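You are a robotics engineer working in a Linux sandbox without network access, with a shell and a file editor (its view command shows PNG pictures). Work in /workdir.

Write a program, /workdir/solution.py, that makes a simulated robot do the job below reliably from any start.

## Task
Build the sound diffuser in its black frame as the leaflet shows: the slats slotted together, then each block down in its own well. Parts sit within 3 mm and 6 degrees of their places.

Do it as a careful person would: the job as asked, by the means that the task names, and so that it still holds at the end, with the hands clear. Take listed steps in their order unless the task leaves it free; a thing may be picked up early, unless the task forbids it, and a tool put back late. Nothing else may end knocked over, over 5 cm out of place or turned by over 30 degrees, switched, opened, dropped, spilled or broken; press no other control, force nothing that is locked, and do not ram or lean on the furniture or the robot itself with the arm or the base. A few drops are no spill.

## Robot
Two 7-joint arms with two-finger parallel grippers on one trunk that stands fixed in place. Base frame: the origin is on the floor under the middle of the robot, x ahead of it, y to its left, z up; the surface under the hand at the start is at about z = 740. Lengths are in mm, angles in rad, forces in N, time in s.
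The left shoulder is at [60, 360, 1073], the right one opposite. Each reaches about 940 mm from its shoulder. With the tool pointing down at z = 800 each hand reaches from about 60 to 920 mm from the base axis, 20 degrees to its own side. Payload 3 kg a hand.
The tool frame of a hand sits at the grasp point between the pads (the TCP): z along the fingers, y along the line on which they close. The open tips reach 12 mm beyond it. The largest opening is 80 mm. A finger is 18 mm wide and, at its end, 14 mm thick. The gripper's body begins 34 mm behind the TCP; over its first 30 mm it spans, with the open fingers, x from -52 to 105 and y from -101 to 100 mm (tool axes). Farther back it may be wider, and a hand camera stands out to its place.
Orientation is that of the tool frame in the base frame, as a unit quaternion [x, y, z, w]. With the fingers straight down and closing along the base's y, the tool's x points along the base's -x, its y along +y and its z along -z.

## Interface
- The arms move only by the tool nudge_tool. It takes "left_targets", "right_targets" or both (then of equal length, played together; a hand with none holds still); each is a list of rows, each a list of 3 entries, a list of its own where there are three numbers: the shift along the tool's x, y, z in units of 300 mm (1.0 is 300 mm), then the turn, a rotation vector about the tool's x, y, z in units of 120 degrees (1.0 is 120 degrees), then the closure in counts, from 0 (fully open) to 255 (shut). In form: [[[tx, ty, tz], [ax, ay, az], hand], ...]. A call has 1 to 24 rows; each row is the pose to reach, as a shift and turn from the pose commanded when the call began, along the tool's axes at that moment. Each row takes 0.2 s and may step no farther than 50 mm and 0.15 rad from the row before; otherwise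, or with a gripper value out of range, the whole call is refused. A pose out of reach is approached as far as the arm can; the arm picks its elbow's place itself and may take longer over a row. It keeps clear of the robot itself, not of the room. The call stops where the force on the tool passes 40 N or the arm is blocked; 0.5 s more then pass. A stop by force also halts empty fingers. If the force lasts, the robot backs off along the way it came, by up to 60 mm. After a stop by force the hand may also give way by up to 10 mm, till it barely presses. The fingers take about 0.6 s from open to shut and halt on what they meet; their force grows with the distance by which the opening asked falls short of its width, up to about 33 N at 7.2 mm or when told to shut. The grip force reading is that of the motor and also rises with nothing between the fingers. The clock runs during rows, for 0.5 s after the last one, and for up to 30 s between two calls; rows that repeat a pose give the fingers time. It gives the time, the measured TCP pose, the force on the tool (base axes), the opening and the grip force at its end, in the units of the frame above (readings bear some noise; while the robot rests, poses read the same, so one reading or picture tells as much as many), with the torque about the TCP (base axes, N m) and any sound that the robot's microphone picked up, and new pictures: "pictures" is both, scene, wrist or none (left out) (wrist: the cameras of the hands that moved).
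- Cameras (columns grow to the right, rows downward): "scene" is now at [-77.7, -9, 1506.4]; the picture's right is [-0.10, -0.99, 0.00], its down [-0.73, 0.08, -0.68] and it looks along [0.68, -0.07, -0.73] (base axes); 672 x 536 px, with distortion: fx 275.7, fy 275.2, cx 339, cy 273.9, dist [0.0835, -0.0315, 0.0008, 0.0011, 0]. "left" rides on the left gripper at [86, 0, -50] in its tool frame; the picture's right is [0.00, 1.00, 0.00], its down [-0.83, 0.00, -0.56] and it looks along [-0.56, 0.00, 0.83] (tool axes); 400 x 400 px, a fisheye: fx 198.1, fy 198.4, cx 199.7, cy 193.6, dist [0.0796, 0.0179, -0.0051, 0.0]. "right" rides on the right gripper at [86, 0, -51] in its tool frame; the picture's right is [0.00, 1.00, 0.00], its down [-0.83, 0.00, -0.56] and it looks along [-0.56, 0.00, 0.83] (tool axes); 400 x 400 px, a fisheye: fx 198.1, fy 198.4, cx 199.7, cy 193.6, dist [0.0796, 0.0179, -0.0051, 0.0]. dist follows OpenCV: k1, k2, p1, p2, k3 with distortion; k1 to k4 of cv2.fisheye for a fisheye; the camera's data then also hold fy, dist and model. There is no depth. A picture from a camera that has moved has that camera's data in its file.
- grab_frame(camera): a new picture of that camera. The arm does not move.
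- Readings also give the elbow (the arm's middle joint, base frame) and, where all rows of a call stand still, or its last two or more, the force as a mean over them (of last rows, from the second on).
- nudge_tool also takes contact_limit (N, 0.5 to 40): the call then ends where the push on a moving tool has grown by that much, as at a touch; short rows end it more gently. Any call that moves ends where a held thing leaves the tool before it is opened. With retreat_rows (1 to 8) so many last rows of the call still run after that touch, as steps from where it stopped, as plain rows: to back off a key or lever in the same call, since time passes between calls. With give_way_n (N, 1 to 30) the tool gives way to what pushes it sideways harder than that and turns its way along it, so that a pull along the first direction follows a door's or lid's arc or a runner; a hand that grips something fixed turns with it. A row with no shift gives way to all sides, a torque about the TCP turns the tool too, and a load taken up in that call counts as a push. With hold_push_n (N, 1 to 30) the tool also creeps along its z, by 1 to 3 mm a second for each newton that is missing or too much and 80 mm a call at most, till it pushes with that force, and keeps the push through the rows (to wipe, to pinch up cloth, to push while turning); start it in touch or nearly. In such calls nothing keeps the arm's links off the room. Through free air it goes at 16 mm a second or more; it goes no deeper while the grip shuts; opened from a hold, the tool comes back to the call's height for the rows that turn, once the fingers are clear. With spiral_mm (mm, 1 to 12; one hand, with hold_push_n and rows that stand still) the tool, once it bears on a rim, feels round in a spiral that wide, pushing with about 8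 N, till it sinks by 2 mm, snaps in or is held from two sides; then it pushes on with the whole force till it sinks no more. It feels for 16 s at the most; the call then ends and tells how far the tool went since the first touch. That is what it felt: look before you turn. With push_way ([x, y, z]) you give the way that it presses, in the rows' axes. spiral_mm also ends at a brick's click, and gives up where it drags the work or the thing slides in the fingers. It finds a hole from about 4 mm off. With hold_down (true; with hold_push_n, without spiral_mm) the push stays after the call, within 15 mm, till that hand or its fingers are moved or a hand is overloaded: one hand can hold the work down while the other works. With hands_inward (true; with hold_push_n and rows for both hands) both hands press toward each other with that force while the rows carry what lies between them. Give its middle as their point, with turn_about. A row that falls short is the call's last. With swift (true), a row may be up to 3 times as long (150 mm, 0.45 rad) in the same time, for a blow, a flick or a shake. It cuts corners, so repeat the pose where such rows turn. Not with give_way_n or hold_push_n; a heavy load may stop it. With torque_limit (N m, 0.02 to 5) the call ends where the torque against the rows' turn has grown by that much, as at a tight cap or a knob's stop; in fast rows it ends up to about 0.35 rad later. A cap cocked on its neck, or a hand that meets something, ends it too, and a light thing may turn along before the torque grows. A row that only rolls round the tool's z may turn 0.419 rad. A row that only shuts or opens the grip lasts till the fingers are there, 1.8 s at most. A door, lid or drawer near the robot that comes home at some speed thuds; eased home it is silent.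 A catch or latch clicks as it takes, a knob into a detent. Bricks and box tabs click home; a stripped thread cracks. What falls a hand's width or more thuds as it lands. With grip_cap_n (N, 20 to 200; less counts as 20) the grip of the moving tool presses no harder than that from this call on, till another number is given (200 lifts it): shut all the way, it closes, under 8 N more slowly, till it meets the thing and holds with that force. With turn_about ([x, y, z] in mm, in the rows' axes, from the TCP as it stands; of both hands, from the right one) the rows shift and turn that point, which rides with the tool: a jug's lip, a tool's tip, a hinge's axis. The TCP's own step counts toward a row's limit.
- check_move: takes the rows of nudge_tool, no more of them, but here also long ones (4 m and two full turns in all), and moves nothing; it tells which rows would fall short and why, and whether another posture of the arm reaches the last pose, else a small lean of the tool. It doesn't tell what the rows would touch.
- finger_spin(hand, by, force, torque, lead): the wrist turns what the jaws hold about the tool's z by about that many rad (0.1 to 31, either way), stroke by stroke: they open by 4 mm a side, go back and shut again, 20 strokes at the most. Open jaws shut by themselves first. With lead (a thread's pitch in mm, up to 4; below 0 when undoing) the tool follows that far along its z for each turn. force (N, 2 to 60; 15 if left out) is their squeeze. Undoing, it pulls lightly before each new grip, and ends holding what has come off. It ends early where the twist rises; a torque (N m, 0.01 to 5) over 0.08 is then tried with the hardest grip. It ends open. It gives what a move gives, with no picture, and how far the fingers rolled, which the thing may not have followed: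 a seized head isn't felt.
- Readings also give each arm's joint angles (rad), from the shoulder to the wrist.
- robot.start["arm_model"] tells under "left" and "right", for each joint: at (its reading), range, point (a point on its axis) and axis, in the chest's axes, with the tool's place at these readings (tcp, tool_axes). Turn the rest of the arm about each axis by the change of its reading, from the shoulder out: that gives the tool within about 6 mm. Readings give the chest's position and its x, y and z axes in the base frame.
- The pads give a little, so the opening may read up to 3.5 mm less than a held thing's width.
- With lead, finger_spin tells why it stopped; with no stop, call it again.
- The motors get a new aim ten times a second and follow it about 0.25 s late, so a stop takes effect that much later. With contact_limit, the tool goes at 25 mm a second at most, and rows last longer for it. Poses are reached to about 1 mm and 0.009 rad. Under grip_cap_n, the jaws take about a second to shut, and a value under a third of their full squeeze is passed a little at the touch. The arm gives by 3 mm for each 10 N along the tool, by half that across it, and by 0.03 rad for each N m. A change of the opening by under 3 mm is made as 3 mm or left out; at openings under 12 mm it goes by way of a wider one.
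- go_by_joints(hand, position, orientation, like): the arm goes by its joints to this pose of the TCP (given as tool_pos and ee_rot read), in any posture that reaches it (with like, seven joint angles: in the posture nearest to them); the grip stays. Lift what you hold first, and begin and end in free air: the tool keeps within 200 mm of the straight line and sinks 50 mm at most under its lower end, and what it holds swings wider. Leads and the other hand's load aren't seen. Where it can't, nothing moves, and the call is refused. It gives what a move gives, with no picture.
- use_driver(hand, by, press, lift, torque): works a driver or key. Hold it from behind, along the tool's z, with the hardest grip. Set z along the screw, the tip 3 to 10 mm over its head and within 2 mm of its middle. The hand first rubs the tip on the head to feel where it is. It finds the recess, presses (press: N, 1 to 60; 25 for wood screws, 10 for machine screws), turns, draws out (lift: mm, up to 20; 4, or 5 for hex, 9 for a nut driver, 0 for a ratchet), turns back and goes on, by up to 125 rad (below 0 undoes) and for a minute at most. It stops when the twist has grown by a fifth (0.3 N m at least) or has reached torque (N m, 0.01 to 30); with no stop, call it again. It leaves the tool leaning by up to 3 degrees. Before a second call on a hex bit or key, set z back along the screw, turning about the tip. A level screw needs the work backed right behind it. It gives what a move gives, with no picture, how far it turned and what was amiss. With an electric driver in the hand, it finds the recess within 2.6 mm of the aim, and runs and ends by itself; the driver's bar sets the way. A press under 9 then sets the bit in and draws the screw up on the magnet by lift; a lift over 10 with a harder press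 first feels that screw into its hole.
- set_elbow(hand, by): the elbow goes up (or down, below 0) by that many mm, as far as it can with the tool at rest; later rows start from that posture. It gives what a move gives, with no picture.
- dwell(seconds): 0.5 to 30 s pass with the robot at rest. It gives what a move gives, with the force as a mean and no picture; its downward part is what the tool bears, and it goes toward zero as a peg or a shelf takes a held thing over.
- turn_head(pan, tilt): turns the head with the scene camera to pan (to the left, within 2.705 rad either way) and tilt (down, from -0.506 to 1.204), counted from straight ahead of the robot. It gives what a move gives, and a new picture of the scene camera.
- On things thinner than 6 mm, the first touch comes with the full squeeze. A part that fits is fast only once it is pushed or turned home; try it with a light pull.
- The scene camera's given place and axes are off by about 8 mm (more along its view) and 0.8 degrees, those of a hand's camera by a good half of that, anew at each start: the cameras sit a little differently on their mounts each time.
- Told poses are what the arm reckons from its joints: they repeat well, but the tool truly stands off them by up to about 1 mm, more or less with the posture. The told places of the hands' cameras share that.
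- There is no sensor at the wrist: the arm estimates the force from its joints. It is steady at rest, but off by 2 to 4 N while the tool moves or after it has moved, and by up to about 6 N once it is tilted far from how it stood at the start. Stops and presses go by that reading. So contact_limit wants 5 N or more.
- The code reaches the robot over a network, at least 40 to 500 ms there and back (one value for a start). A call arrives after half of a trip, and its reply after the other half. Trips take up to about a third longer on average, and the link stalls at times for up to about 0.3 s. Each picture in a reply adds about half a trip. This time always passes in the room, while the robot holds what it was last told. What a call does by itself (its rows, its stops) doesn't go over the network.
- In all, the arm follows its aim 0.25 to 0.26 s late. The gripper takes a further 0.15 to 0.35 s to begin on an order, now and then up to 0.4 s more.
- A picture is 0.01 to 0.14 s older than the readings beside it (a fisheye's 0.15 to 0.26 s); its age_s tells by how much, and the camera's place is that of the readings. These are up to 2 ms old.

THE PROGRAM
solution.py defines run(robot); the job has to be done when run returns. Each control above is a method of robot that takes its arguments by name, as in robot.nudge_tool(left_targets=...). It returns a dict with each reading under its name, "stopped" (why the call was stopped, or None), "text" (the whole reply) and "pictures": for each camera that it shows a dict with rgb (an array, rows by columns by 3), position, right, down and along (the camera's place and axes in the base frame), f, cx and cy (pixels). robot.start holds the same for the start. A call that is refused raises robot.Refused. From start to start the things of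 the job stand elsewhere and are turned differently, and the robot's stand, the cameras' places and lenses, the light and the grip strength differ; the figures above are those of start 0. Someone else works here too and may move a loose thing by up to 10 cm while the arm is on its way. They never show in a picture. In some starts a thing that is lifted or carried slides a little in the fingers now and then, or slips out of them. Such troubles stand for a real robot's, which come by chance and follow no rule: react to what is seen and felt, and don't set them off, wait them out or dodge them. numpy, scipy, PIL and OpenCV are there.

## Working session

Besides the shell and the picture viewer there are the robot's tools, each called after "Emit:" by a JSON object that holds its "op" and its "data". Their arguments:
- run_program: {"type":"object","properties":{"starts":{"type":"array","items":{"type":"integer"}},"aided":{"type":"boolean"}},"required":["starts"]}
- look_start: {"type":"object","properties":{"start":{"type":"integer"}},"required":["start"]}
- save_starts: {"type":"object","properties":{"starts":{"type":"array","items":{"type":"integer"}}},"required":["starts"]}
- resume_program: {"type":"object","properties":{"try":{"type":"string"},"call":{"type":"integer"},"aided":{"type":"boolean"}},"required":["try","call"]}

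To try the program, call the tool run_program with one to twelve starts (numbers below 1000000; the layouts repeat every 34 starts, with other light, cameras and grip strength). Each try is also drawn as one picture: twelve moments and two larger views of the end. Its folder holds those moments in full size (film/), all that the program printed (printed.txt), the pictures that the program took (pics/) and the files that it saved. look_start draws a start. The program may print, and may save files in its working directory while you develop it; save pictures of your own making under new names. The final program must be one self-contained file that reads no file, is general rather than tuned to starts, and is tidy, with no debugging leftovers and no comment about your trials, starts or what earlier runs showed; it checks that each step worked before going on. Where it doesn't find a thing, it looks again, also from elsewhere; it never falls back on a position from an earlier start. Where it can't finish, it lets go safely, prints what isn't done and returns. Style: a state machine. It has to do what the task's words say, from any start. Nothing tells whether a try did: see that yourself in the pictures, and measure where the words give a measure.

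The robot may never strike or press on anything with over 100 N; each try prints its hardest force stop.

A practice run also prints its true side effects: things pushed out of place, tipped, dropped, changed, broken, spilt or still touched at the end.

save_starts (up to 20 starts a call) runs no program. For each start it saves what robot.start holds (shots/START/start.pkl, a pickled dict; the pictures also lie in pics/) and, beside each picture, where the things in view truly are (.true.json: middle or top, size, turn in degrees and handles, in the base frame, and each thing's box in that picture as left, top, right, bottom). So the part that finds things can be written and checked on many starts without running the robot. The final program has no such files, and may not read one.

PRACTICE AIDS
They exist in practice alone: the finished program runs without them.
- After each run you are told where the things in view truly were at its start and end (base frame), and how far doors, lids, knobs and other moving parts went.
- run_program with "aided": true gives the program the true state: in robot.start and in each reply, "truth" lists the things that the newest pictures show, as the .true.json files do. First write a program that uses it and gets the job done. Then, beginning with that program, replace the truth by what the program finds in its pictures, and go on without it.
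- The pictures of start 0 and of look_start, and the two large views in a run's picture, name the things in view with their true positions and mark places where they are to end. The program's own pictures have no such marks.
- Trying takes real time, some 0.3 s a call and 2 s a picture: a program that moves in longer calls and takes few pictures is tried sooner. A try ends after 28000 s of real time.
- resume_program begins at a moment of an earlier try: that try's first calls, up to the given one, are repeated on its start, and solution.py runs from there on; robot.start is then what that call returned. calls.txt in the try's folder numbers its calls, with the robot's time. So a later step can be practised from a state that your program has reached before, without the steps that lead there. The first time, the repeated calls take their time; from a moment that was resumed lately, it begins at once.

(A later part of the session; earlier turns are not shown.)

```bash
cd /workdir && cat src/f_job.py
```

```text
# ---------------------------------------------------------------------------------------------
# The job
# ---------------------------------------------------------------------------------------------

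class State(Enum):
    FIND_FRAME = auto()     # look for the frame
    CALIBRATE = auto()      # calibrate both hand cameras on it
    SURVEY = auto()         # look for the loose parts
    LOOK_CLOSER = auto()    # make sure of a part that has fallen or shows badly
    PLAN = auto()           # choose the next move
    APPROACH = auto()       # go over the part and see that it is still there
    GRASP = auto()
    CARRY = auto()          # bring it over its goal and see how it lies in the fingers
    HAND_OVER = auto()      # pass a slat that lay flat to the other hand
    ALIGN = auto()          # measure part and frame again, just over the seat
    INSERT = auto()
    SET_DOWN = auto()       # put the part on the table
    RELEASE = auto()
    CHECK = auto()          # see that the part is where it was meant to go
    INSPECT = auto()        # look the finished diffuser over
    RECOVER = auto()        # get clear after something has gone wrong
    FINISH = auto()
    DONE = auto()


class Job:
    """The state machine. Each state is the method of its name, which returns the next state."""
    MOST_TROUBLES, MOST_MOVES = 30, 80
    # Where the cameras look for parts, from the frame's middle toward each arm's side: x, y, yaw.
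    ROUNDS = (((-200, 260, 0), (-20, 340, 0), (90, 250, 0)),
              ((-30, 40, 0), (-230, 90, -60), (-40, 210, -90), (90, 110, -30), (30, 420, 50), (-200, 470, 50)))
    # Where a part that has caught on an edge is tried next, in its own axes.
    FEELING = ((0, 0), (0, 0), (0.9, 0.6), (-0.9, -0.6), (-0.9, 0.6), (0.9, -0.6), (0, 1.3), (0, -1.3))

    def __init__(self, robot):
        self.robot = robot
        self.arms = [Arm(robot, "left"), Arm(robot, "right")]
        self.bench = Bench()
        self.planner = Planner(self.bench, self.arms, self.is_feasible)
        self.move = self.held = self.trouble_spot = None
        self.calibrated = self.putting_back = False
        self.troubles = self.moves = self.tries = self.round = 0

    def run(self):
        state = State.FIND_FRAME
        while state is not State.DONE:
            try:
                state = getattr(self, state.name.lower())()
            except Dropped as error:
                self.bench.loose = [part for part in self.bench.loose if part is not self.held]
                self.held = None
                state = self.trouble(error)
            except (Blocked, self.robot.Refused) as error:
                state = self.trouble(error)

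    def trouble(self, what, weight=1):
        print(f"Trouble: {what}.")
        self.troubles += weight
        self.trouble_spot = self.move and self.move.arm.pose[:2, 3]
        return State.RECOVER if self.troubles <= self.MOST_TROUBLES + 3 else State.FINISH

    # -- getting about --

    def above(self, arm, tool):
        """The tool pose, lifted till the hand and its load clear everything."""
        load = (self.held, self.move.grip) if self.held and arm is self.move.arm else ()
        return raised(tool, self.bench.ceiling(self.held), *load)

    def rise(self, arm, picture=False):
        top = self.above(arm, arm.aim)
        if distance(top, arm.aim) > 1 or picture:
            arm.follow(arm.between(arm.aim, top, row=25) + [top] * 3 * picture, picture=picture)

    def park(self, arm):
        if distance(arm.aim, arm.home) > 30:
            self.rise(arm)
            arm.go_home()

    def other(self, arm):
        return self.arms[arm is self.arms[0]]

    def travel(self, arm, tool, picture=False):
        """Move to a tool pose, or to the place above it, keeping above everything."""
        self.park(self.other(arm))
        self.rise(arm)
        poses = [self.above(arm, pose) for pose in arm.between(arm.aim, self.above(arm, tool), row=40)]
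        arm.follow(poses + poses[-1:] * 3 * picture, picture=picture)

    def look(self, arm, x, y, height, yaw=0.0):
        """A view from over this point, or from as near as the arm gets. Yaw is toward the arm's side."""
        tool = shift(x, y, TABLE + height) @ turn(z=arm.side * yaw * DEGREE) @ DOWN
        for _ in range(40):
            if arm.spare_reach(tool) < 25:
                tool[:2, 3] += 10 * unit((arm.shoulder + (450, 0, 0) - tool[:3, 3])[:2])
        self.rise(arm)
        arm.opening = 80
        self.travel(arm, tool, picture=True)
        return arm.view()

    def look_closely(self, x, y):
        """Two low views of a spot, at right angles."""
        arm = self.nearer_arm(y)
        return [self.look(arm, x + 10, y, 170), self.look(arm, x, y - 10 * arm.side, 170, -90)]

    def look_near_frame(self, arm, x, y, height, yaw=0.0):
        """As look, but from the frame's middle, and with y toward the arm's own side."""
        middle = self.bench.frame.pose[:2, 3]
        return self.look(arm, middle[0] + x, middle[1] + arm.side * y, height, yaw)

    def nearer_arm(self, y):
        return self.arms[0 if y > 0 else 1]

    # -- finding things --

    def find_frame(self):
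        for arm in self.arms:
            self.park(arm)
        for (x, y), arm in itertools.product(((640, 0), (540, 120), (680, 260), (480, 350)), self.arms):
            if self.bench.find_frame([self.look(arm, x, arm.side * y, 280)]):
                return State.SURVEY if self.calibrated else State.CALIBRATE
        print("The frame is nowhere to be seen.")
        return State.FINISH

    def calibrate(self):
        for arm in self.arms:
            views = [self.look_near_frame(arm, *place) for place in
                     ((0, 90, 230, 0), (20, 10, 150, 0), (0, -30, 150, -90), (-20, 50, 160, 50))]
            if not self.bench.calibrate(views):
                return self.trouble(f"the {arm.name} camera does not show the frame as expected", weight=8)
        self.bench.find_leaflet(views[:2])
        self.calibrated = True
        return State.SURVEY

    def survey(self):
        bench = self.bench
        if self.round == 0:
            bench.views = [] if self.trouble_spot is None else self.look_closely(*self.trouble_spot)
        for arm in sorted(self.arms, key=lambda arm: -distance(arm.aim, arm.home)):
            bench.views += [self.look_near_frame(arm, x, y, 250, yaw) for x, y, yaw in self.ROUNDS[self.round]]
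        bench.locate_frame(bench.views)
        bench.find_parts(anyhow=self.moves + self.round > 0)
        self.round, self.tries = self.round + 1, 0
        return State.LOOK_CLOSER

    def look_closer(self):
        bench = self.bench
        if bench.guesses and self.tries < bench.missing.total() + 3:
            bench.views += self.look_closely(*bench.guesses[0].pose[:2, 3])
            missing = bench.missing.total()
            bench.judge_guess()
            self.tries += bench.missing.total() == missing
            return State.LOOK_CLOSER
        return State.SURVEY if bench.missing and self.round < len(self.ROUNDS) else State.PLAN

    # -- moving a part --

    def is_feasible(self, move):
        """Ask the robot whether the arm gets through a move, with the other arm out of its way."""
        self.park(self.other(move.arm))
        over_take, over_put = (raised(tool, self.bench.ceiling(), move.part, move.grip)
                               for tool in (move.take, move.put))
        return (move.arm.can_pass([over_take, move.take, over_take, over_put, move.put])
                and (move.onward is None or self.is_feasible(move.onward)))

    def plan(self):
        if not self.bench.open_seats:
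            return State.INSPECT
        if self.troubles >= self.MOST_TROUBLES or self.moves >= self.MOST_MOVES:
            return State.FINISH
        self.move, self.tries, self.putting_back = self.planner.next_move(), 0, False
        if self.move is None:
            return self.trouble(f"no way is seen to place a {self.bench.open_seats[0].kind}", weight=8)
        self.moves += 1
        self.move.part.pose = self.move.start
        return State.APPROACH

    def approach(self):
        move, bench = self.move, self.bench
        move.arm.opening = move.opening
        self.travel(move.arm, move.take, picture=True)
        views = [move.arm.view()]
        if bench.examine(views, move.part, bench.NUDGED) < bench.PART_SEEN:
            bench.loose.remove(move.part)
            return self.trouble(f"the {move.part.kind} is not where it was")
        if any(bench.has_gone(views, part) for part in bench.loose if distance(part.pose, move.start) < 220):
            return self.trouble("something has been moved")
        move.start = move.part.pose
        return State.GRASP

    def close_on(self, move):
        """Shut the fingers. Tells whether they hold something as wide as the part."""
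        try:
            move.arm.set_opening(0)
        except Blocked:                     # the first touch on a thin part can pass the force limit
            move.arm.set_opening(0)
        return -3.5 < move.arm.width - move.width < 1.5 + BLOCK * abs(move.slant)

    def grasp(self):
        move, arm = self.move, self.move.arm
        tool = move.take
        before = shift(*30 * (np.array([0, 0, 1]) - tool[2, 1] * tool[:3, 1])) @ tool
        arm.move(self.above(arm, before))
        if move.part.is_slat and not move.part.is_upright:
            # A flat slat is so low that the finger tips feel for what it lies on.
            stopped = arm.move(before, shift(z=-8) @ tool, touch=6) and arm.pose[2, 3] > tool[2, 3] + 6
            arm.move(shift(z=arm.pose[2, 3] + 0.7 - arm.aim[2, 3]) @ arm.aim)
        else:
            stopped = arm.move(before, tool, touch=8)
        if stopped:
            return self.trouble(f"the hand has met something on its way to the {move.part.kind}")
        if not self.close_on(move):
            return self.trouble(f"the fingers have missed the {move.part.kind}")
        self.held = move.part
        return State.CARRY

    def measure(self):
        """Fit the held part, and the frame if it is to go there, to the hand's present picture."""
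        move, bench = self.move, self.bench
        views = [move.arm.view()]
        move.grip = bench.find_grip(views, self.held, move.grip)
        if move.seat:
            if not bench.locate_frame(views):
                raise Blocked("the frame is not where it was")
            move.goal = bench.frame.pose @ move.seat.pose

    def carry(self):
        move = self.move
        self.travel(move.arm, move.put, picture=True)
        self.measure()
        return State.HAND_OVER if move.onward else State.ALIGN if move.seat else State.SET_DOWN

    def hand_over(self):
        giving, taking = self.move, self.move.onward
        giver, taker, tool = giving.arm, taking.arm, taking.take
        giver.move(giving.put)
        taker.opening = taking.opening
        taker.move(tool @ shift(z=-110), tool @ shift(z=-40))
        if taker.move(tool, touch=8) or not self.close_on(taking):
            taker.set_opening(taking.opening)
            taker.move(tool @ shift(z=-110))
            return self.trouble(f"the {taker.name} hand has missed the {self.held.kind}")
        self.move = taking
        giver.set_opening(giving.opening)
        giver.move(giver.aim @ shift(z=-70))
        return State.CARRY

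    def align(self):
        move, arm = self.move, self.move.arm
        hover = shift(z=entry_height(self.held) + 6) @ move.put
        if arm.aim[2, 3] > hover[2, 3] + 1:
            arm.move(shift(z=arm.aim[2, 3] - hover[2, 3]) @ hover)
            if arm.move(hover, touch=8):
                return self.trouble(f"something is in the way of the {self.held.kind}")
        arm.move(hover, picture=True)
        self.measure()
        return State.INSERT

    def insert(self):
        move, arm = self.move, self.move.arm
        goal = move.goal @ shift(*self.FEELING[self.tries])

        def height():
            return (arm.pose @ inverse(move.grip))[2, 3] - goal[2, 3]

        way = [goal @ pose @ move.grip for pose in way_in(self.held, move.grip)]
        arm.move(way[0])
        stopped = arm.follow(way[1:], touch=14 if self.held.is_slat else 8)
        if not stopped or height() < entry_height(self.held) - 5:
            arm.move(shift(z=-5) @ goal @ move.grip, row=3.0, touch=22)
            doubtful = height() > 2
            arm.move(arm.pose, picture=doubtful)
            if doubtful:
                move.grip = self.bench.find_grip([arm.view()], self.held, move.grip)
            if not doubtful or self.bench.sits(move.seat, self.held):
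                return State.RELEASE
        self.tries += 1
        if self.tries == len(self.FEELING):
            return self.trouble(f"the {self.held.kind} does not go in")
        arm.move(shift(z=max(entry_height(self.held) + 5 - height(), 0)) @ arm.aim, row=10)
        return State.ALIGN

    def set_down(self):
        move, arm = self.move, self.move.arm
        tool = move.put
        self.travel(arm, tool)
        if not arm.move(shift(z=10) @ tool, touch=8):
            arm.move(shift(z=-3) @ tool, row=2.0, touch=6)
        if arm.pose[2, 3] > tool[2, 3] + 6 and not self.putting_back:
            return self.trouble(f"there is no room for the {self.held.kind}")
        return State.RELEASE

    def release(self):
        move, arm = self.move, self.move.arm
        move.part.pose, self.held = move.goal, None
        if move.seat:
            self.bench.occupy(move.seat, move.part)
        arm.set_opening(max(move.width, arm.width) + Planner.RELEASE)
        self.rise(arm, picture=True)
        return State.RECOVER if self.putting_back else State.CHECK

    def check(self):
        move, bench = self.move, self.bench
        views = [move.arm.view()]
        if not move.seat:
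            if bench.examine(views, move.part, bench.NUDGED) < bench.PART_SEEN:
                return self.trouble(f"the {move.part.kind} is not where it was set down")
            return State.PLAN
        bench.track_frame(views)
        if not bench.confirm(views, move.seat):
            return self.trouble(f"the {move.part.kind} does not sit right")
        print(f"Placed: {move.seat.name}.")
        return State.PLAN

    # -- ending --

    def recover(self):
        if self.held:
            self.move = replace(self.move, goal=self.planner.resting_place(self.move), seat=None, onward=None)
            self.putting_back = True
            return State.CARRY
        for arm in self.arms:
            if arm.opening == 0:
                arm.set_opening(min(max(arm.width + Planner.RELEASE, self.move.opening), 80))
            self.rise(arm)
        self.round = 0
        if self.troubles >= self.MOST_TROUBLES:
            return State.FINISH
        return State.SURVEY if self.calibrated else State.FIND_FRAME

    def inspect(self):
        bench = self.bench
        arm = self.nearer_arm(bench.frame.pose[1, 3])
        views = [self.look_near_frame(arm, 0, y, 220, yaw) for y, yaw in ((0, 0), (-10, -90), (-120, -90))]
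        bench.locate_frame(views)
        in_sight = [seat for seat in bench.seats
                    if not seat.part.is_slat and coverage(views, seat.part, bench.bodies)[1] > 0.15]
        if all([bench.confirm(views, seat) for seat in in_sight]):
            return State.FINISH
        return self.trouble("not every part sits right", weight=4)

    def finish(self):
        self.held = None
        for arm in self.arms:
            try:
                if arm.opening == 0:
                    arm.set_opening(min(arm.width + Planner.RELEASE, 80))
                self.park(arm)
            except (Dropped, Blocked, self.robot.Refused) as error:
                print(f"The {arm.name} hand is not parked: {error}.")
        undone = [seat.name for seat in self.bench.open_seats]
        print("Not done: " + "; ".join(undone) + "." if undone else "The diffuser is built.")
        return State.DONE


def run(robot):
    Job(robot).run()
```

```bash
cd /workdir && cat src/e_plan.py
```

```text
# ---------------------------------------------------------------------------------------------
# Planning
# ---------------------------------------------------------------------------------------------

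@dataclass(eq=False)
class Move:
    """A part's way from start to goal in one hand. grip is the tool's pose in the part's axes."""
    cost: float
    arm: Arm
    part: Body
    grip: np.ndarray
    start: np.ndarray
    opening: float
    blockers: list
    goal: np.ndarray = None
    seat: Seat = None
    onward: "Move" = None           # the other hand takes the part over at the goal
    slant: float = 0.0              # the jaws tip a lying block by this angle, for more reach

    @property
    def width(self):
        return gripped_width(self.part, self.grip)

    @property
    def take(self):
        return tipped(self.start, self.slant) @ self.grip

    @property
    def put(self):
        return self.goal @ self.grip


def tipped(pose, slant):
    """The pose of a lying block when it is tipped onto one of its long edges."""
    return shift(z=BLOCK / 2 * (np.cos(slant) + abs(np.sin(slant)) - 1)) @ pose @ turn(z=slant)


def gripped_width(part, grip):
    return float(np.round(np.abs(grip[:3, 1]) @ part.shape.size))


def grips(kind, rest):
    """The ways to hold an upright or lying part from above, each with its cost."""
    length, width, height = extent(kind, rest)
    if kind.endswith("slat"):
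        depths = (min(17, height - 0.5),)
        offsets = [x for x in (0, -PITCH, PITCH, -2 * PITCH, 2 * PITCH) if abs(x) < length / 2 - 20]
    else:
        depths, offsets = (22, 14), (0, -6, 6) if rest is UPRIGHT else (0, -length / 3, length / 3)
    leans = range(-45, 46, 5) if height > 10 else range(-15, 16, 5)
    for quarter, depth, offset, degrees in itertools.product(range(0, 4, 1 if length == width else 2),
                                                             depths, offsets, leans):
        lean = degrees * DEGREE
        tip = 12 * np.cos(lean) + 9 * abs(np.sin(lean))
        cost = abs(degrees) / 10 + 12 * abs(offset) / length + (depths[0] - depth) / 16
        yield cost, (inverse(rest) @ turn(z=quarter * np.pi / 2) @ shift(offset, 0, height / 2 - depth + tip)
                     @ turn(y=lean) @ DOWN)


def entry_height(part):
    """How high over its seat a part first meets the frame or the slats."""
    return RIM - FLOOR if part.kind == "long slat" else SLAT_HEIGHT


def way_in(part, grip):
    """The rows, in the seat's axes, by which a part gets between the walls that then guide it.

    A slat has next to no play. So the end under the camera dips into its notch first, a little short
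    of the notch's back, and slides up to it; then the other end comes down. All the while the slat
    weaves from side to side, so that an end that bears on the rim drops in.
    """
    hover = entry_height(part) + 4
    if not part.is_slat:
        return [shift(z=hover - sunk) for sunk in range(0, 13, 2)]
    length, side = part.shape.size[0], np.sign(grip[0, 0])
    corner = shift(side * length / 2, 0, -SLAT_HEIGHT / 2)
    stations = np.array([(-2, hover, 15), (-2, 9, 15), (1, 9, 15), (1, 9, 0), (0, 7, 0)])
    rows = [row for a, b in itertools.pairwise(stations) for row in np.linspace(a, b, int(1.2 * abs(b - a).max()) + 2)]
    return [corner @ shift(side * outward, 1.4 * np.sin(k), height) @ turn(y=side * rise / length) @ inverse(corner)
            for k, (outward, height, rise) in enumerate(rows)]


def hand(tool, opening):
    return solids(tool, hand_boxes(opening))


def is_from_above(tool):
    """Do the fingers point more down than sideways, and close about level?"""
    return tool[2, 2] < -0.5 and abs(tool[2, 1]) < 0.45


def lowest_points(rows):
    """The height of the lowest corner of each solid."""
    return rows[:, 0, 2] - (np.abs(rows[:, 1:4, 2]) * rows[:, 4]).sum(1)


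def raised(tool, ceiling, part=None, grip=None):
    """The tool pose, lifted till the hand and the part in it are above the ceiling."""
    lowest = lowest_points(hand(tool, 80)).min()
    if part:
        lowest = min(lowest, carry(tool @ inverse(grip), part.shape.corners)[:, 2].min())
    return shift(z=max(ceiling - lowest, 0)) @ tool


class Planner:
    """Chooses part, arm and grip so that the arm reaches both ends and the hand touches nothing."""
    MARGINS = np.repeat([2.5, 2.0, 7.0], [2, 4, 7])     # for the hand's boxes
    DETOUR = 12.0                                       # the cost of moving a part one more time
    RELEASE = 10.0                                      # the fingers open by that much to let go

    def __init__(self, bench, arms, is_feasible):
        self.bench, self.arms, self.is_feasible = bench, arms, is_feasible
        self.ceiling = None

    def _in_the_way(self, part, pose, grip, opening):
        """The loose parts that hinder a hand with the part at this pose; None if a fixed thing does."""
        boxes = hand(pose @ grip, opening)
        lowest = lowest_points(boxes)
        if part.is_slat and abs(pose[2, 2]) < 0.7:
            boxes[:2, 0, 2] += 3.5          # the finger tips may touch what a flat slat lies on
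        if (lowest[:6].min() < carry(pose, part.shape.corners)[:, 2].min() - 1.5 or lowest[6:].min() < TABLE + 16
                or gaps(boxes[6:], solids(pose, part.shape.hull)).min() < 4):
            return None
        way_up = np.concatenate([solids(shift(z=height) @ pose, part.shape.hull) for height in (8, 30, 60)])
        blockers = []
        for body in self.bench.bodies:
            if body is not part and distance(body.pose, pose) < 450:
                other, loose = body.solids, body in self.bench.loose
                if (gaps(boxes, other).min(1) < self.MARGINS).any() or (loose and gaps(way_up, other).min() < -2):
                    if not loose:
                        return None
                    blockers.append(body)
        return blockers

    def _strain(self, arm, part, pose, grip):
        """The cost of reaching the part at this pose, and the place above it."""
        spare = arm.spare_reach(pose @ grip)
        if spare > 10:
            spare = min(spare, arm.spare_reach(raised(pose @ grip, self.ceiling, part, grip)))
        return max(40 - spare, 0) / 12 if spare > 10 else np.inf

    def _landings(self, part, goal, rest):
        """Cost, arm, grip and blockers of the ways to put the part at the goal, the cheapest first."""
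        ways = [(cost + self._strain(arm, part, goal, grip), arm, grip)
                for cost, grip in grips(part.kind, rest) for arm in self.arms]
        for cost, arm, grip in sorted(ways, key=lambda way: way[0]):
            if cost < np.inf:
                blockers = self._in_the_way(part, goal, grip, gripped_width(part, grip) + self.RELEASE)
                if blockers is not None:
                    yield cost, arm, grip, blockers

    def _lifts(self, arm, part, grip):
        """The ways to take the part up with this grip, as moves without a goal."""
        slants = [0] if part.is_slat or part.is_upright else np.radians([0, -10, 10, -20, 20])
        for start, slant in itertools.product(part.equal_poses(), slants):
            pose = tipped(start, slant)
            if not is_from_above(pose @ grip):
                continue
            cost = self._strain(arm, part, pose, grip) + distance(pose, arm.home) / 1000 + 20 * abs(slant)
            for extra, room in ((0, 20), (1, 11), (3, 8)) if cost < np.inf else ():
                opening = gripped_width(part, grip) + room + BLOCK / 2 * abs(slant)
                blockers = self._in_the_way(part, pose, grip, opening)
                if blockers is not None:
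                    yield Move(cost + extra, arm, part, grip, start, opening, blockers, slant=slant)
                    if not blockers:
                        break

    def _completed(self, lift, cost, blockers, **ending):
        blockers = list(dict.fromkeys(lift.blockers + blockers))
        cost += lift.cost + self.DETOUR * len(blockers)
        cost += lift.arm.winding(lift.take, ending["goal"] @ lift.grip) / 4
        return replace(lift, cost=cost, blockers=blockers, **ending)

    def _moves(self, parts, goal, rest=UPRIGHT, seat=None, count=6):
        """The cheapest moves by which one hand brings one of the parts to the goal."""
        found = []
        for cost, arm, grip, blockers in self._landings(parts[0], goal, rest):
            if len(found) == count and cost > found[-1].cost:
                break
            found += [self._completed(lift, cost, blockers, goal=goal, seat=seat)
                      for part in parts for lift in self._lifts(arm, part, grip)]
            found = sorted(found, key=lambda move: move.cost)[:count]
        return found

    def _handovers(self, part, goal, seat=None, count=6):
        """The cheapest ways to take a flat slat by its edges and pass it, aslant, to the other hand."""
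        landings, found = list(itertools.islice(self._landings(part, goal, UPRIGHT), 60)), []
        for (cost, grip), giver in itertools.product(grips(part.kind, lying(part.kind)), self.arms):
            aslant = shift(520, 0, self.ceiling + 110) @ turn(x=giver.side * np.pi / 4)
            meeting = min(Body(part.kind, aslant).equal_poses(), key=lambda pose: (pose @ grip)[2, 2])
            for lift in self._lifts(giver, part, grip) if giver.spare_reach(meeting @ grip) > 10 else ():
                for (more, taker, other_grip, blockers), start in itertools.product(
                        landings, Body(part.kind, meeting).equal_poses()):
                    tool = start @ other_grip
                    if (taker is not giver and taker.spare_reach(tool) > 10
                            and gaps(hand(tool, 30), hand(meeting @ grip, 50)).min() > 15):
                        onward = Move(more, taker, part, other_grip, start, 30, [], goal, seat)
                        found.append(self._completed(lift, cost + more, blockers, goal=meeting, onward=onward))
                        break
        return sorted(found, key=lambda move: move.cost)[:count]

    def _first_step(self, moves, depth):
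        """What to do first for the cheapest feasible move: the move itself, or clearing its way."""
        cleared = []
        for move in moves:
            if not move.blockers:
                if self.is_feasible(move):
                    return move
            elif depth and move.blockers[0] not in cleared:
                cleared.append(move.blockers[0])
                first = self._put_aside(move.blockers[0], depth - 1)
                if first:
                    return first
        return None

    def _ways(self, part, goal, seat=None):
        if part.is_slat and not part.is_upright:
            return self._handovers(part, goal, seat)
        return self._moves([part], goal, seat=seat)

    def _put_aside(self, part, depth, toward=None):
        """A move to a free spot, upright if it can be, from where the part can go on toward a pose."""
        for rest in [UPRIGHT] * (part.is_upright or not part.is_slat) + [lying(part.kind)] * (not part.is_upright):
            for spot in self.bench.free_spots(part, rest)[:36:3]:
                if toward is not None and (rest is UPRIGHT or part.is_slat):
                    before, part.pose = part.pose, spot
                    further = self._ways(part, toward)
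                    part.pose = before
                    if not further or further[0].cost > self.DETOUR:
                        continue
                first = self._first_step(self._moves([part], spot, rest, count=3), depth)
                if first:
                    return first
        return None

    def resting_place(self, move):
        """Where the hand can put down what it holds: on a free spot, or else where it came from."""
        for rest in (UPRIGHT, lying(move.part.kind)):
            for spot in self.bench.free_spots(move.part, rest):
                for pose in Body(move.part.kind, spot).equal_poses():
                    tool = pose @ move.grip
                    if (is_from_above(tool) and move.arm.spare_reach(tool) > 10
                            and self._in_the_way(move.part, pose, move.grip, move.width + self.RELEASE) == []):
                        return pose
        return move.start

    def next_move(self):
        """The next move in the leaflet's present step, or None."""
        self.ceiling = self.bench.ceiling()
        seats = [seat for seat in self.bench.open_seats if seat.kind == self.bench.open_seats[0].kind]
        parts = [part for part in self.bench.loose if part.kind == seats[0].kind]
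        standing = [part for part in parts if part.is_upright]
        fallen = [part for part in parts if not part.is_upright]
        for seat in seats:
            goal = self.bench.frame.pose @ seat.pose
            first = standing and self._first_step(self._moves(standing, goal, seat=seat), depth=2)
            for part in fallen + standing:
                if part.is_slat and part in fallen:
                    first = first or self._first_step(self._handovers(part, goal, seat), depth=2)
                first = first or self._put_aside(part, depth=2, toward=goal)
            if first:
                return first
        return None
```

```bash
cd /workdir && cat src/a_model.py src/c_arm.py
```

```text
"""Build the sound diffuser that the leaflet shows.

Every thing on the table is modelled as a few boxes. The hand cameras are calibrated on the black
frame, and the parts are located by fitting the edges of their models to the pictures. A state
machine (class Job) then brings one part after the other to its place and checks it there.
Lengths are in mm and poses are 4 x 4 matrices in the base frame, unless something else is said.
"""
import itertools
from collections import Counter
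from dataclasses import dataclass, replace
from enum import Enum, auto

import cv2
import numpy as np
from scipy.spatial.transform import Rotation

# ---------------------------------------------------------------------------------------------
# Poses
# ---------------------------------------------------------------------------------------------

DEGREE = np.pi / 180


def shift(x=0.0, y=0.0, z=0.0):
    pose = np.eye(4)
    pose[:3, 3] = x, y, z
    return pose


def turn(x=0.0, y=0.0, z=0.0):
    """The pose that turns by this rotation vector."""
    pose = np.eye(4)
    pose[:3, :3] = cv2.Rodrigues(np.array([x, y, z], float))[0]
    return pose


def step(six):
    """The pose for a shift and a rotation vector."""
    return shift(*six[:3]) @ turn(*six[3:])


def inverse(pose):
    back = np.eye(4)
    back[:3, :3] = pose[:3, :3].T
    back[:3, 3] = -pose[:3, :3].T @ pose[:3, 3]
    return back


def carry(pose, points):
    return np.asarray(points, float) @ pose[:3, :3].T + pose[:3, 3]


def rotation_vector(pose):
    return Rotation.from_matrix(pose[:3, :3]).as_rotvec()


def distance(a, b):
    return float(np.linalg.norm(a[:3, 3] - b[:3, 3]))


def angle(a, b):
    return float(np.linalg.norm(rotation_vector(inverse(a) @ b)))


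def level(pose, height):
    """The pose at this height, with nothing but its yaw."""
    return shift(pose[0, 3], pose[1, 3], height) @ turn(z=np.arctan2(pose[1, 0], pose[0, 0]))


def unit(vectors):
    return vectors / (np.linalg.norm(vectors, axis=-1, keepdims=True) + 1e-12)


DOWN = turn(y=np.pi)                # the tool with its fingers straight down

# ---------------------------------------------------------------------------------------------
# The things
# ---------------------------------------------------------------------------------------------

TABLE = 740.0
TRAY = 4.0                          # a tray's floor over the table
FLOOR, RIM = 18.0, 33.0             # the frame's floor and the top of its walls, over the table
PITCH = 45.0                        # from well to well
BLOCK = 38.0                        # a block's width
SLAT_HEIGHT = 28.0

# The leaflet's view from above, with the frame's yellow tab at the bottom, and its steps.
WELLS = (("green", "white", "brown", "orange", "green"),
         ("orange", "brown", None, "green", "white"),
         ("white", "orange", "white", "brown", "orange"))
STEPS = ("long slat", "short slat", "white block", "orange block", "green block", "brown block")


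class Shape:
    """A union of boxes, with sample points on its outer edges and on its faces."""

    def __init__(self, colour, boxes, spacing=4.0):
        self.colour = colour
        self.boxes = np.array(boxes, float).reshape(-1, 3, 2).transpose(0, 2, 1)   # box, end, axis
        self.hull = np.array([[self.boxes[:, 0].min(0), self.boxes[:, 1].max(0)]])
        self.size = self.hull[0, 1] - self.hull[0, 0]
        self.corners = np.array(list(itertools.product(*self.hull[0].T)))
        edges, faces = [], []
        for box in self.boxes:
            size, axes = box[1] - box[0], np.eye(3)
            for i, j, k in ((0, 1, 2), (1, 2, 0), (2, 0, 1)):
                for sj, sk in itertools.product((-1, 1), repeat=2):
                    a, b = sj * axes[j], sk * axes[k]
                    for t in self._spread(size[i], spacing):
                        point = box.mean(0) + t * axes[i] + (a + b) * size / 2
                        if not self._inside(point + 0.1 * np.array([a - b, b - a, a + b])).any():
                            edges.append((point, axes[i], a, b, -b * size, -a * size))
                for side, s, t in itertools.product((-1, 1), self._spread(size[j], 2.5 * spacing),
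                                                    self._spread(size[k], 2.5 * spacing)):
                    normal = side * axes[i]
                    point = box.mean(0) + normal * size / 2 + s * axes[j] + t * axes[k]
                    if not self._inside(point[None] + 0.1 * normal)[0]:
                        faces.append((point, normal))
        # An edge sample: point, tangent, the normals of its two faces, the ways across these faces.
        self.edges = np.array(edges).transpose(1, 0, 2)
        self.faces = np.array(faces).transpose(1, 0, 2)

    @staticmethod
    def _spread(length, spacing):
        count = max(int(length / spacing), 2)
        return ((np.arange(count) + 0.5) / count - 0.5) * max(length - 2.0, 2.0)

    def _inside(self, points):
        points = points[:, None]
        return ((points >= self.boxes[:, 0]) & (points <= self.boxes[:, 1])).all(2).any(1)


def teeth(half_length, slots, width):
    """The stretches of a bar that lie between its slots."""
    cuts = [(i - (slots - 1) / 2) * PITCH + side * width / 2 for i in range(slots) for side in (-1, 1)]
    ends = [-half_length, *cuts, half_length]
    return list(zip(ends[::2], ends[1::2]))


def slat_shape(length, slots, slots_up):
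    half, upper, lower = length / 2, (0, SLAT_HEIGHT / 2), (-SLAT_HEIGHT / 2, 0)
    back, comb = (lower, upper) if slots_up else (upper, lower)
    return Shape("wood", [((-half, half), (-2.5, 2.5), back)]
                 + [(tooth, (-2.5, 2.5), comb) for tooth in teeth(half, slots, 6.6)])


def block_shape(colour, height):
    return Shape(colour, [[(-size / 2, size / 2) for size in (BLOCK, BLOCK, height)]])


def frame_shape():
    """The origin lies under the frame's middle, and x points away from the yellow tab."""
    wall = (FLOOR, RIM)
    boxes = [((-77.5, 77.5), (-122.5, 122.5), (0, FLOOR))]
    for side in (-1, 1):
        def span(a, b):
            return sorted((side * a, side * b))
        boxes += [(span(71, 77.5), (-122.5, 122.5), wall), ((-71, 71), span(116, 122.5), wall)]
        boxes += [(span(65, 71), tooth, wall) for tooth in teeth(116, 4, 7.0)]
        boxes += [(tooth, span(110, 116), wall) for tooth in teeth(65, 2, 7.0)]
    return Shape("black", boxes, spacing=5.0)


SHAPES = {"frame": frame_shape(),
          "outline": Shape("black", frame_shape().hull.transpose(0, 2, 1), spacing=5.0),
          "leaflet": Shape("white", [((0, 10), (-210, 210), (0, 310))], spacing=50.0),
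          "long slat": slat_shape(230.5, 4, slots_up=True),
          "short slat": slat_shape(140.5, 2, slots_up=False),
          "white block": block_shape("white", 45),
          "orange block": block_shape("orange", 65),
          "green block": block_shape("green", 85),
          "brown block": block_shape("brown", 105)}


UPRIGHT = np.eye(4)


def lying(kind):
    """The turn that lays a part on its side, with its length along x."""
    return turn(x=np.pi / 2) if kind.endswith("slat") else turn(y=np.pi / 2)


def extent(kind, rest):
    """A part's length, width and height when it is upright or lying."""
    return np.round(np.abs(rest[:3, :3]) @ SHAPES[kind].size)


@dataclass(eq=False)
class Body:
    kind: str
    pose: np.ndarray

    @property
    def shape(self):
        return SHAPES[self.kind]

    @property
    def is_slat(self):
        return self.kind.endswith("slat")

    @property
    def corners(self):
        return carry(self.pose, self.shape.corners)

    @property
    def solids(self):
        return solids(self.pose, self.shape.boxes)

    @property
    def is_upright(self):
        return bool(abs(self.pose[2, 2]) > 0.7)

    def equal_poses(self):
        """All poses that describe the part as it stands."""
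        if self.is_slat:
            return [self.pose, self.pose @ turn(z=np.pi)]
        return [self.pose @ turn(x=flip) @ turn(z=k * np.pi / 2) for flip in (0, np.pi) for k in range(4)]


@dataclass(eq=False)
class Seat:
    """A place in the frame, with its pose in the frame's axes and the part that sits there."""
    kind: str
    name: str
    pose: np.ndarray
    part: Body = None


def make_seats():
    def seat(kind, name, x, y, yaw=0.0):
        return Seat(kind, f"{kind}, {name}", shift(x, y, FLOOR + SHAPES[kind].size[2] / 2) @ turn(z=yaw))

    seats = [seat("long slat", f"row {i + 1}", (0.5 - i) * PITCH, 0, np.pi / 2) for i in range(2)]
    seats += [seat("short slat", f"column {j + 1}", 0, (1.5 - j) * PITCH) for j in range(4)]
    seats += [seat(f"{colour} block", f"row {i + 1}, column {j + 1}", (1 - i) * PITCH, (2 - j) * PITCH)
              for i, row in enumerate(WELLS) for j, colour in enumerate(row) if colour]
    return sorted(seats, key=lambda s: STEPS.index(s.kind))


def hand_boxes(opening):
    """The hand in its tool frame: first the fingers (6 boxes), then its body (3), then the rest."""
    boxes = []
    for width, (near, far), reach in ((9, (0, 14), (-9, 12)), (10, (7, 22), (-23, -9)),
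                                      (11, (11, 26), (-34, -23))):
        boxes += [((-width, width), sorted((side * (opening / 2 + near), side * (opening / 2 + far))), reach)
                  for side in (-1, 1)]
    boxes += [((-19, 19), (-101, 101), (-50, -34)), ((-26, 26), (-103, 103), (-72, -50)),
              ((-33, 33), (-104, 104), (-125, -72)),
              ((-52, -26), (-22, 22), (-90, -50)),          # connector
              ((68, 105), (-15, 15), (-70, -31)),           # camera
              ((26, 80), (-8, 8), (-95, -52)),              # its bracket
              ((-58, 58), (-58, 58), (-265, -125))]         # wrist
    return np.array(boxes, float).transpose(0, 2, 1)


def crosses(start, ends, boxes, margin=0.0):
    """Which of the lines from start to ends pass through one of the boxes?"""
    way = ends - start
    way = np.where(np.abs(way) < 1e-9, 1e-9, way)[:, None]
    a, b = (boxes[:, 0] - margin - start) / way, (boxes[:, 1] + margin - start) / way
    enter, leave = np.minimum(a, b).max(2), np.maximum(a, b).min(2)
    return ((enter < leave) & (enter < 1) & (leave > 0)).any(1)


def solids(pose, boxes):
    """Boxes at a pose, as rows of centre, three axes and half sizes."""
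    rows = np.empty((len(boxes), 5, 3))
    rows[:, 0], rows[:, 1:4] = carry(pose, boxes.mean(1)), pose[:3, :3].T
    rows[:, 4] = (boxes[:, 1] - boxes[:, 0]) / 2
    return rows


def gaps(a, b):
    """For each pair of solids a lower bound of their distance, below 0 if they may overlap."""
    between = b[None, :, 0] - a[:, None, 0]
    cosines = np.abs(np.einsum("aik,bjk->abij", a[:, 1:4], b[:, 1:4]))
    along_a = (np.abs(np.einsum("aik,abk->abi", a[:, 1:4], between))
               - a[:, None, 4] - np.einsum("abij,bj->abi", cosines, b[:, 4]))
    along_b = (np.abs(np.einsum("bjk,abk->abj", b[:, 1:4], between))
               - b[None, :, 4] - np.einsum("abij,ai->abj", cosines, a[:, 4]))
    return np.maximum(along_a.max(2), along_b.max(2))


# ---------------------------------------------------------------------------------------------
# The arms
# ---------------------------------------------------------------------------------------------

class Dropped(Exception):
    """The held part has left the fingers."""


class Blocked(Exception):
    """The arm has not got where it was sent."""


class Arm:
    """One arm with its hand and camera. aim is the tool's commanded pose, and pose its measured one."""
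    REACH, HAND, WRIST_OFFSET = 719.0, 207.0, 88.0      # shoulder to wrist, and from there to the TCP
    YAW_RANGE = 145 * DEGREE
    ROWS = 22

    def __init__(self, robot, name):
        self.robot, self.name, self.camera = robot, name, Camera()
        self.side = 1 if name == "left" else -1
        self.shoulder = np.add(robot.start["chest position"], robot.start["arm_model"][name]["point"][0])
        self.home = shift(400, 440 * self.side, 1020) @ DOWN
        self._read(robot.start)
        self.aim, self.opening = self.pose, 80.0
        self.posture = robot.start[f"{name}_joint angles"]

    def _read(self, reply):
        self.reply = reply
        self.pose = shift(*reply[f"{self.name}_tool_pos"])
        self.pose[:3, :3] = Rotation.from_quat(reply[f"{self.name}_ee_rot"]).as_matrix()
        self.width = reply[f"{self.name}_gripper_width"]

    def _easiest_yaw(self, pose):
        x, y = (pose[:3, 3] - self.HAND * pose[:3, 2] - self.shoulder)[:2]
        return np.arctan2(y, x) - self.side * np.pi / 4

    def _split(self, pose):
        """Position, yaw (as the wrist has to wind to it) and lean of a tool pose."""
        upright = pose @ DOWN
        yaw = np.arctan2(upright[1, 0] - upright[0, 1], upright[0, 0] + upright[1, 1])
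        yaw += 2 * np.pi * np.round((self._easiest_yaw(pose) - yaw) / (2 * np.pi))
        return np.array([*pose[:3, 3], yaw, *rotation_vector(turn(z=-yaw) @ upright)[:2]])

    def spare_reach(self, pose):
        """By how many mm the arm could stretch farther; below 0 for a pose that it cannot take."""
        way = pose[:3, 3] - self.HAND * pose[:3, 2] - self.shoulder
        along = way @ pose[:3, 2]
        spare = self.REACH - np.hypot(along, np.linalg.norm(way - along * pose[:3, 2]) - self.WRIST_OFFSET)
        winding = abs(self._split(pose)[3] - self._easiest_yaw(pose))
        return min(spare, 2 * (self.YAW_RANGE - winding) / DEGREE + 12, np.hypot(*way[:2]) - 200)

    def winding(self, start, end):
        """How far the wrist has to turn from start to end."""
        return abs(self._split(end)[3] - self._split(start)[3])

    def between(self, start, end, row=45.0, row_turn=0.13):
        """The poses that lead from start to end, the end included."""
        a, b = self._split(start), self._split(end)
        count = int(max(distance(start, end) / row, (abs(b[3] - a[3]) + np.hypot(*(b - a)[4:])) / row_turn)) + 1
        return [shift(*v[:3]) @ turn(z=v[3]) @ turn(*v[4:]) @ DOWN for v in np.linspace(a, b, count + 1)[1:]]

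    def _rows(self, poses):
        rows, rotation = [], np.zeros(3)
        for pose in poses:
            way = inverse(self.aim) @ pose
            short = rotation_vector(way)
            rotation = min((short, short - 2 * np.pi * unit(short)), key=lambda r: np.linalg.norm(r - rotation))
            rows.append([(way[:3, 3] / 300).tolist(), (rotation / (120 * DEGREE)).tolist(),
                         round(255 * (1 - float(self.opening) / 80))])
        return {f"{self.name}_targets": rows}

    def can_pass(self, waypoints):
        """Does the robot itself find these poses in reach, one after the other?"""
        poses = [pose for start, end in zip((self.aim, *waypoints), waypoints)
                 for pose in self.between(start, end, row=400, row_turn=1.0)]
        try:
            return "fall short" not in self.robot.check_move(**self._rows(poses[-24:]))["text"]
        except self.robot.Refused:
            return False

    def _play(self, poses, **options):
        """One call. Tells whether its contact limit has ended it."""
        self._read(self.robot.nudge_tool(**self._rows(poses), **options))
        stopped = self.reply["stopped"]
        if not stopped:
            self.aim = poses[-1]
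            return False
        if "as much as was asked" in stopped:
            line = [pose for start, end in zip((self.aim, *poses), poses)
                    for pose in self.between(start, end, row=0.3, row_turn=0.003)]
            self.aim = min(line, key=lambda pose: distance(pose, self.pose) + 100 * angle(pose, self.pose))
            return True
        self.aim = self.pose
        if "left the tool" in stopped:
            raise Dropped("the part has slipped from the fingers")
        raise Blocked(f"the {self.name} arm was {stopped}")

    def _make_good(self, **options):
        """In free air the readings tell whether the reckoned aim still holds, since rows are relative."""
        target, error = self.aim, inverse(self.aim) @ self.pose
        if distance(target, self.pose) < 2.5 and angle(target, self.pose) < 0.02:
            self.aim = target @ step(0.25 * np.append(error[:3, 3], rotation_vector(error)))
            return
        self.aim = self.pose
        self._play(self.between(self.aim, target)[:self.ROWS - 3] + [target] * 3, **options)
        if distance(target, self.pose) > 4 or angle(target, self.pose) > 0.05:
            self.aim = self.pose
            raise Blocked(f"the {self.name} arm falls short")

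    def follow(self, poses, touch=None, picture=False):
        """Move through these rows. Tells whether a push of touch newtons has ended the move."""
        for first in range(0, len(poses), self.ROWS):
            batch, options = poses[first:first + self.ROWS], {"contact_limit": touch} if touch else {}
            if picture and first + self.ROWS >= len(poses):
                options["pictures"] = "wrist"
            length = distance(self.aim, batch[-1])
            if self._play(batch, **options):
                return True
            if not touch and length > 15:
                self._make_good(**options)
        return False

    def move(self, *waypoints, row=45.0, touch=None, picture=False):
        """Move straight from waypoint to waypoint, and come to rest before a picture."""
        poses = []
        for start, end in zip((self.aim, *waypoints), waypoints):
            poses += poses[-1:] + self.between(start, end, row)
        return self.follow(poses + poses[-1:] * 3 * picture, touch, picture)

    @property
    def elbow_drift(self):
        """How far the elbow has swung out of the upright plane through shoulder and wrist."""
        x, y = unit((self.pose[:3, 3] - self.HAND * self.pose[:3, 2] - self.shoulder)[:2])
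        return abs((self.reply[f"{self.name}_elbow"] - self.shoulder) @ [-y, x, 0])

    def go_home(self):
        """Park beside the work, with the elbow up again."""
        self.move(self.home)
        if self.elbow_drift > 60:
            self._read(self.robot.go_by_joints(hand=self.name, position=self.home[:3, 3].tolist(),
                                               orientation=[0.0, 1.0, 0.0, 0.0], like=self.posture))
            self.aim = self.pose

    def set_opening(self, opening):
        self.opening = opening
        self.follow([self.aim] * 2)

    def view(self):
        """What the camera shows now."""
        pictures = self.reply.get("pictures") or self.robot.grab_frame(camera=self.name)["pictures"]
        return View(pictures[self.name], self.camera, self.pose, self.width)
```

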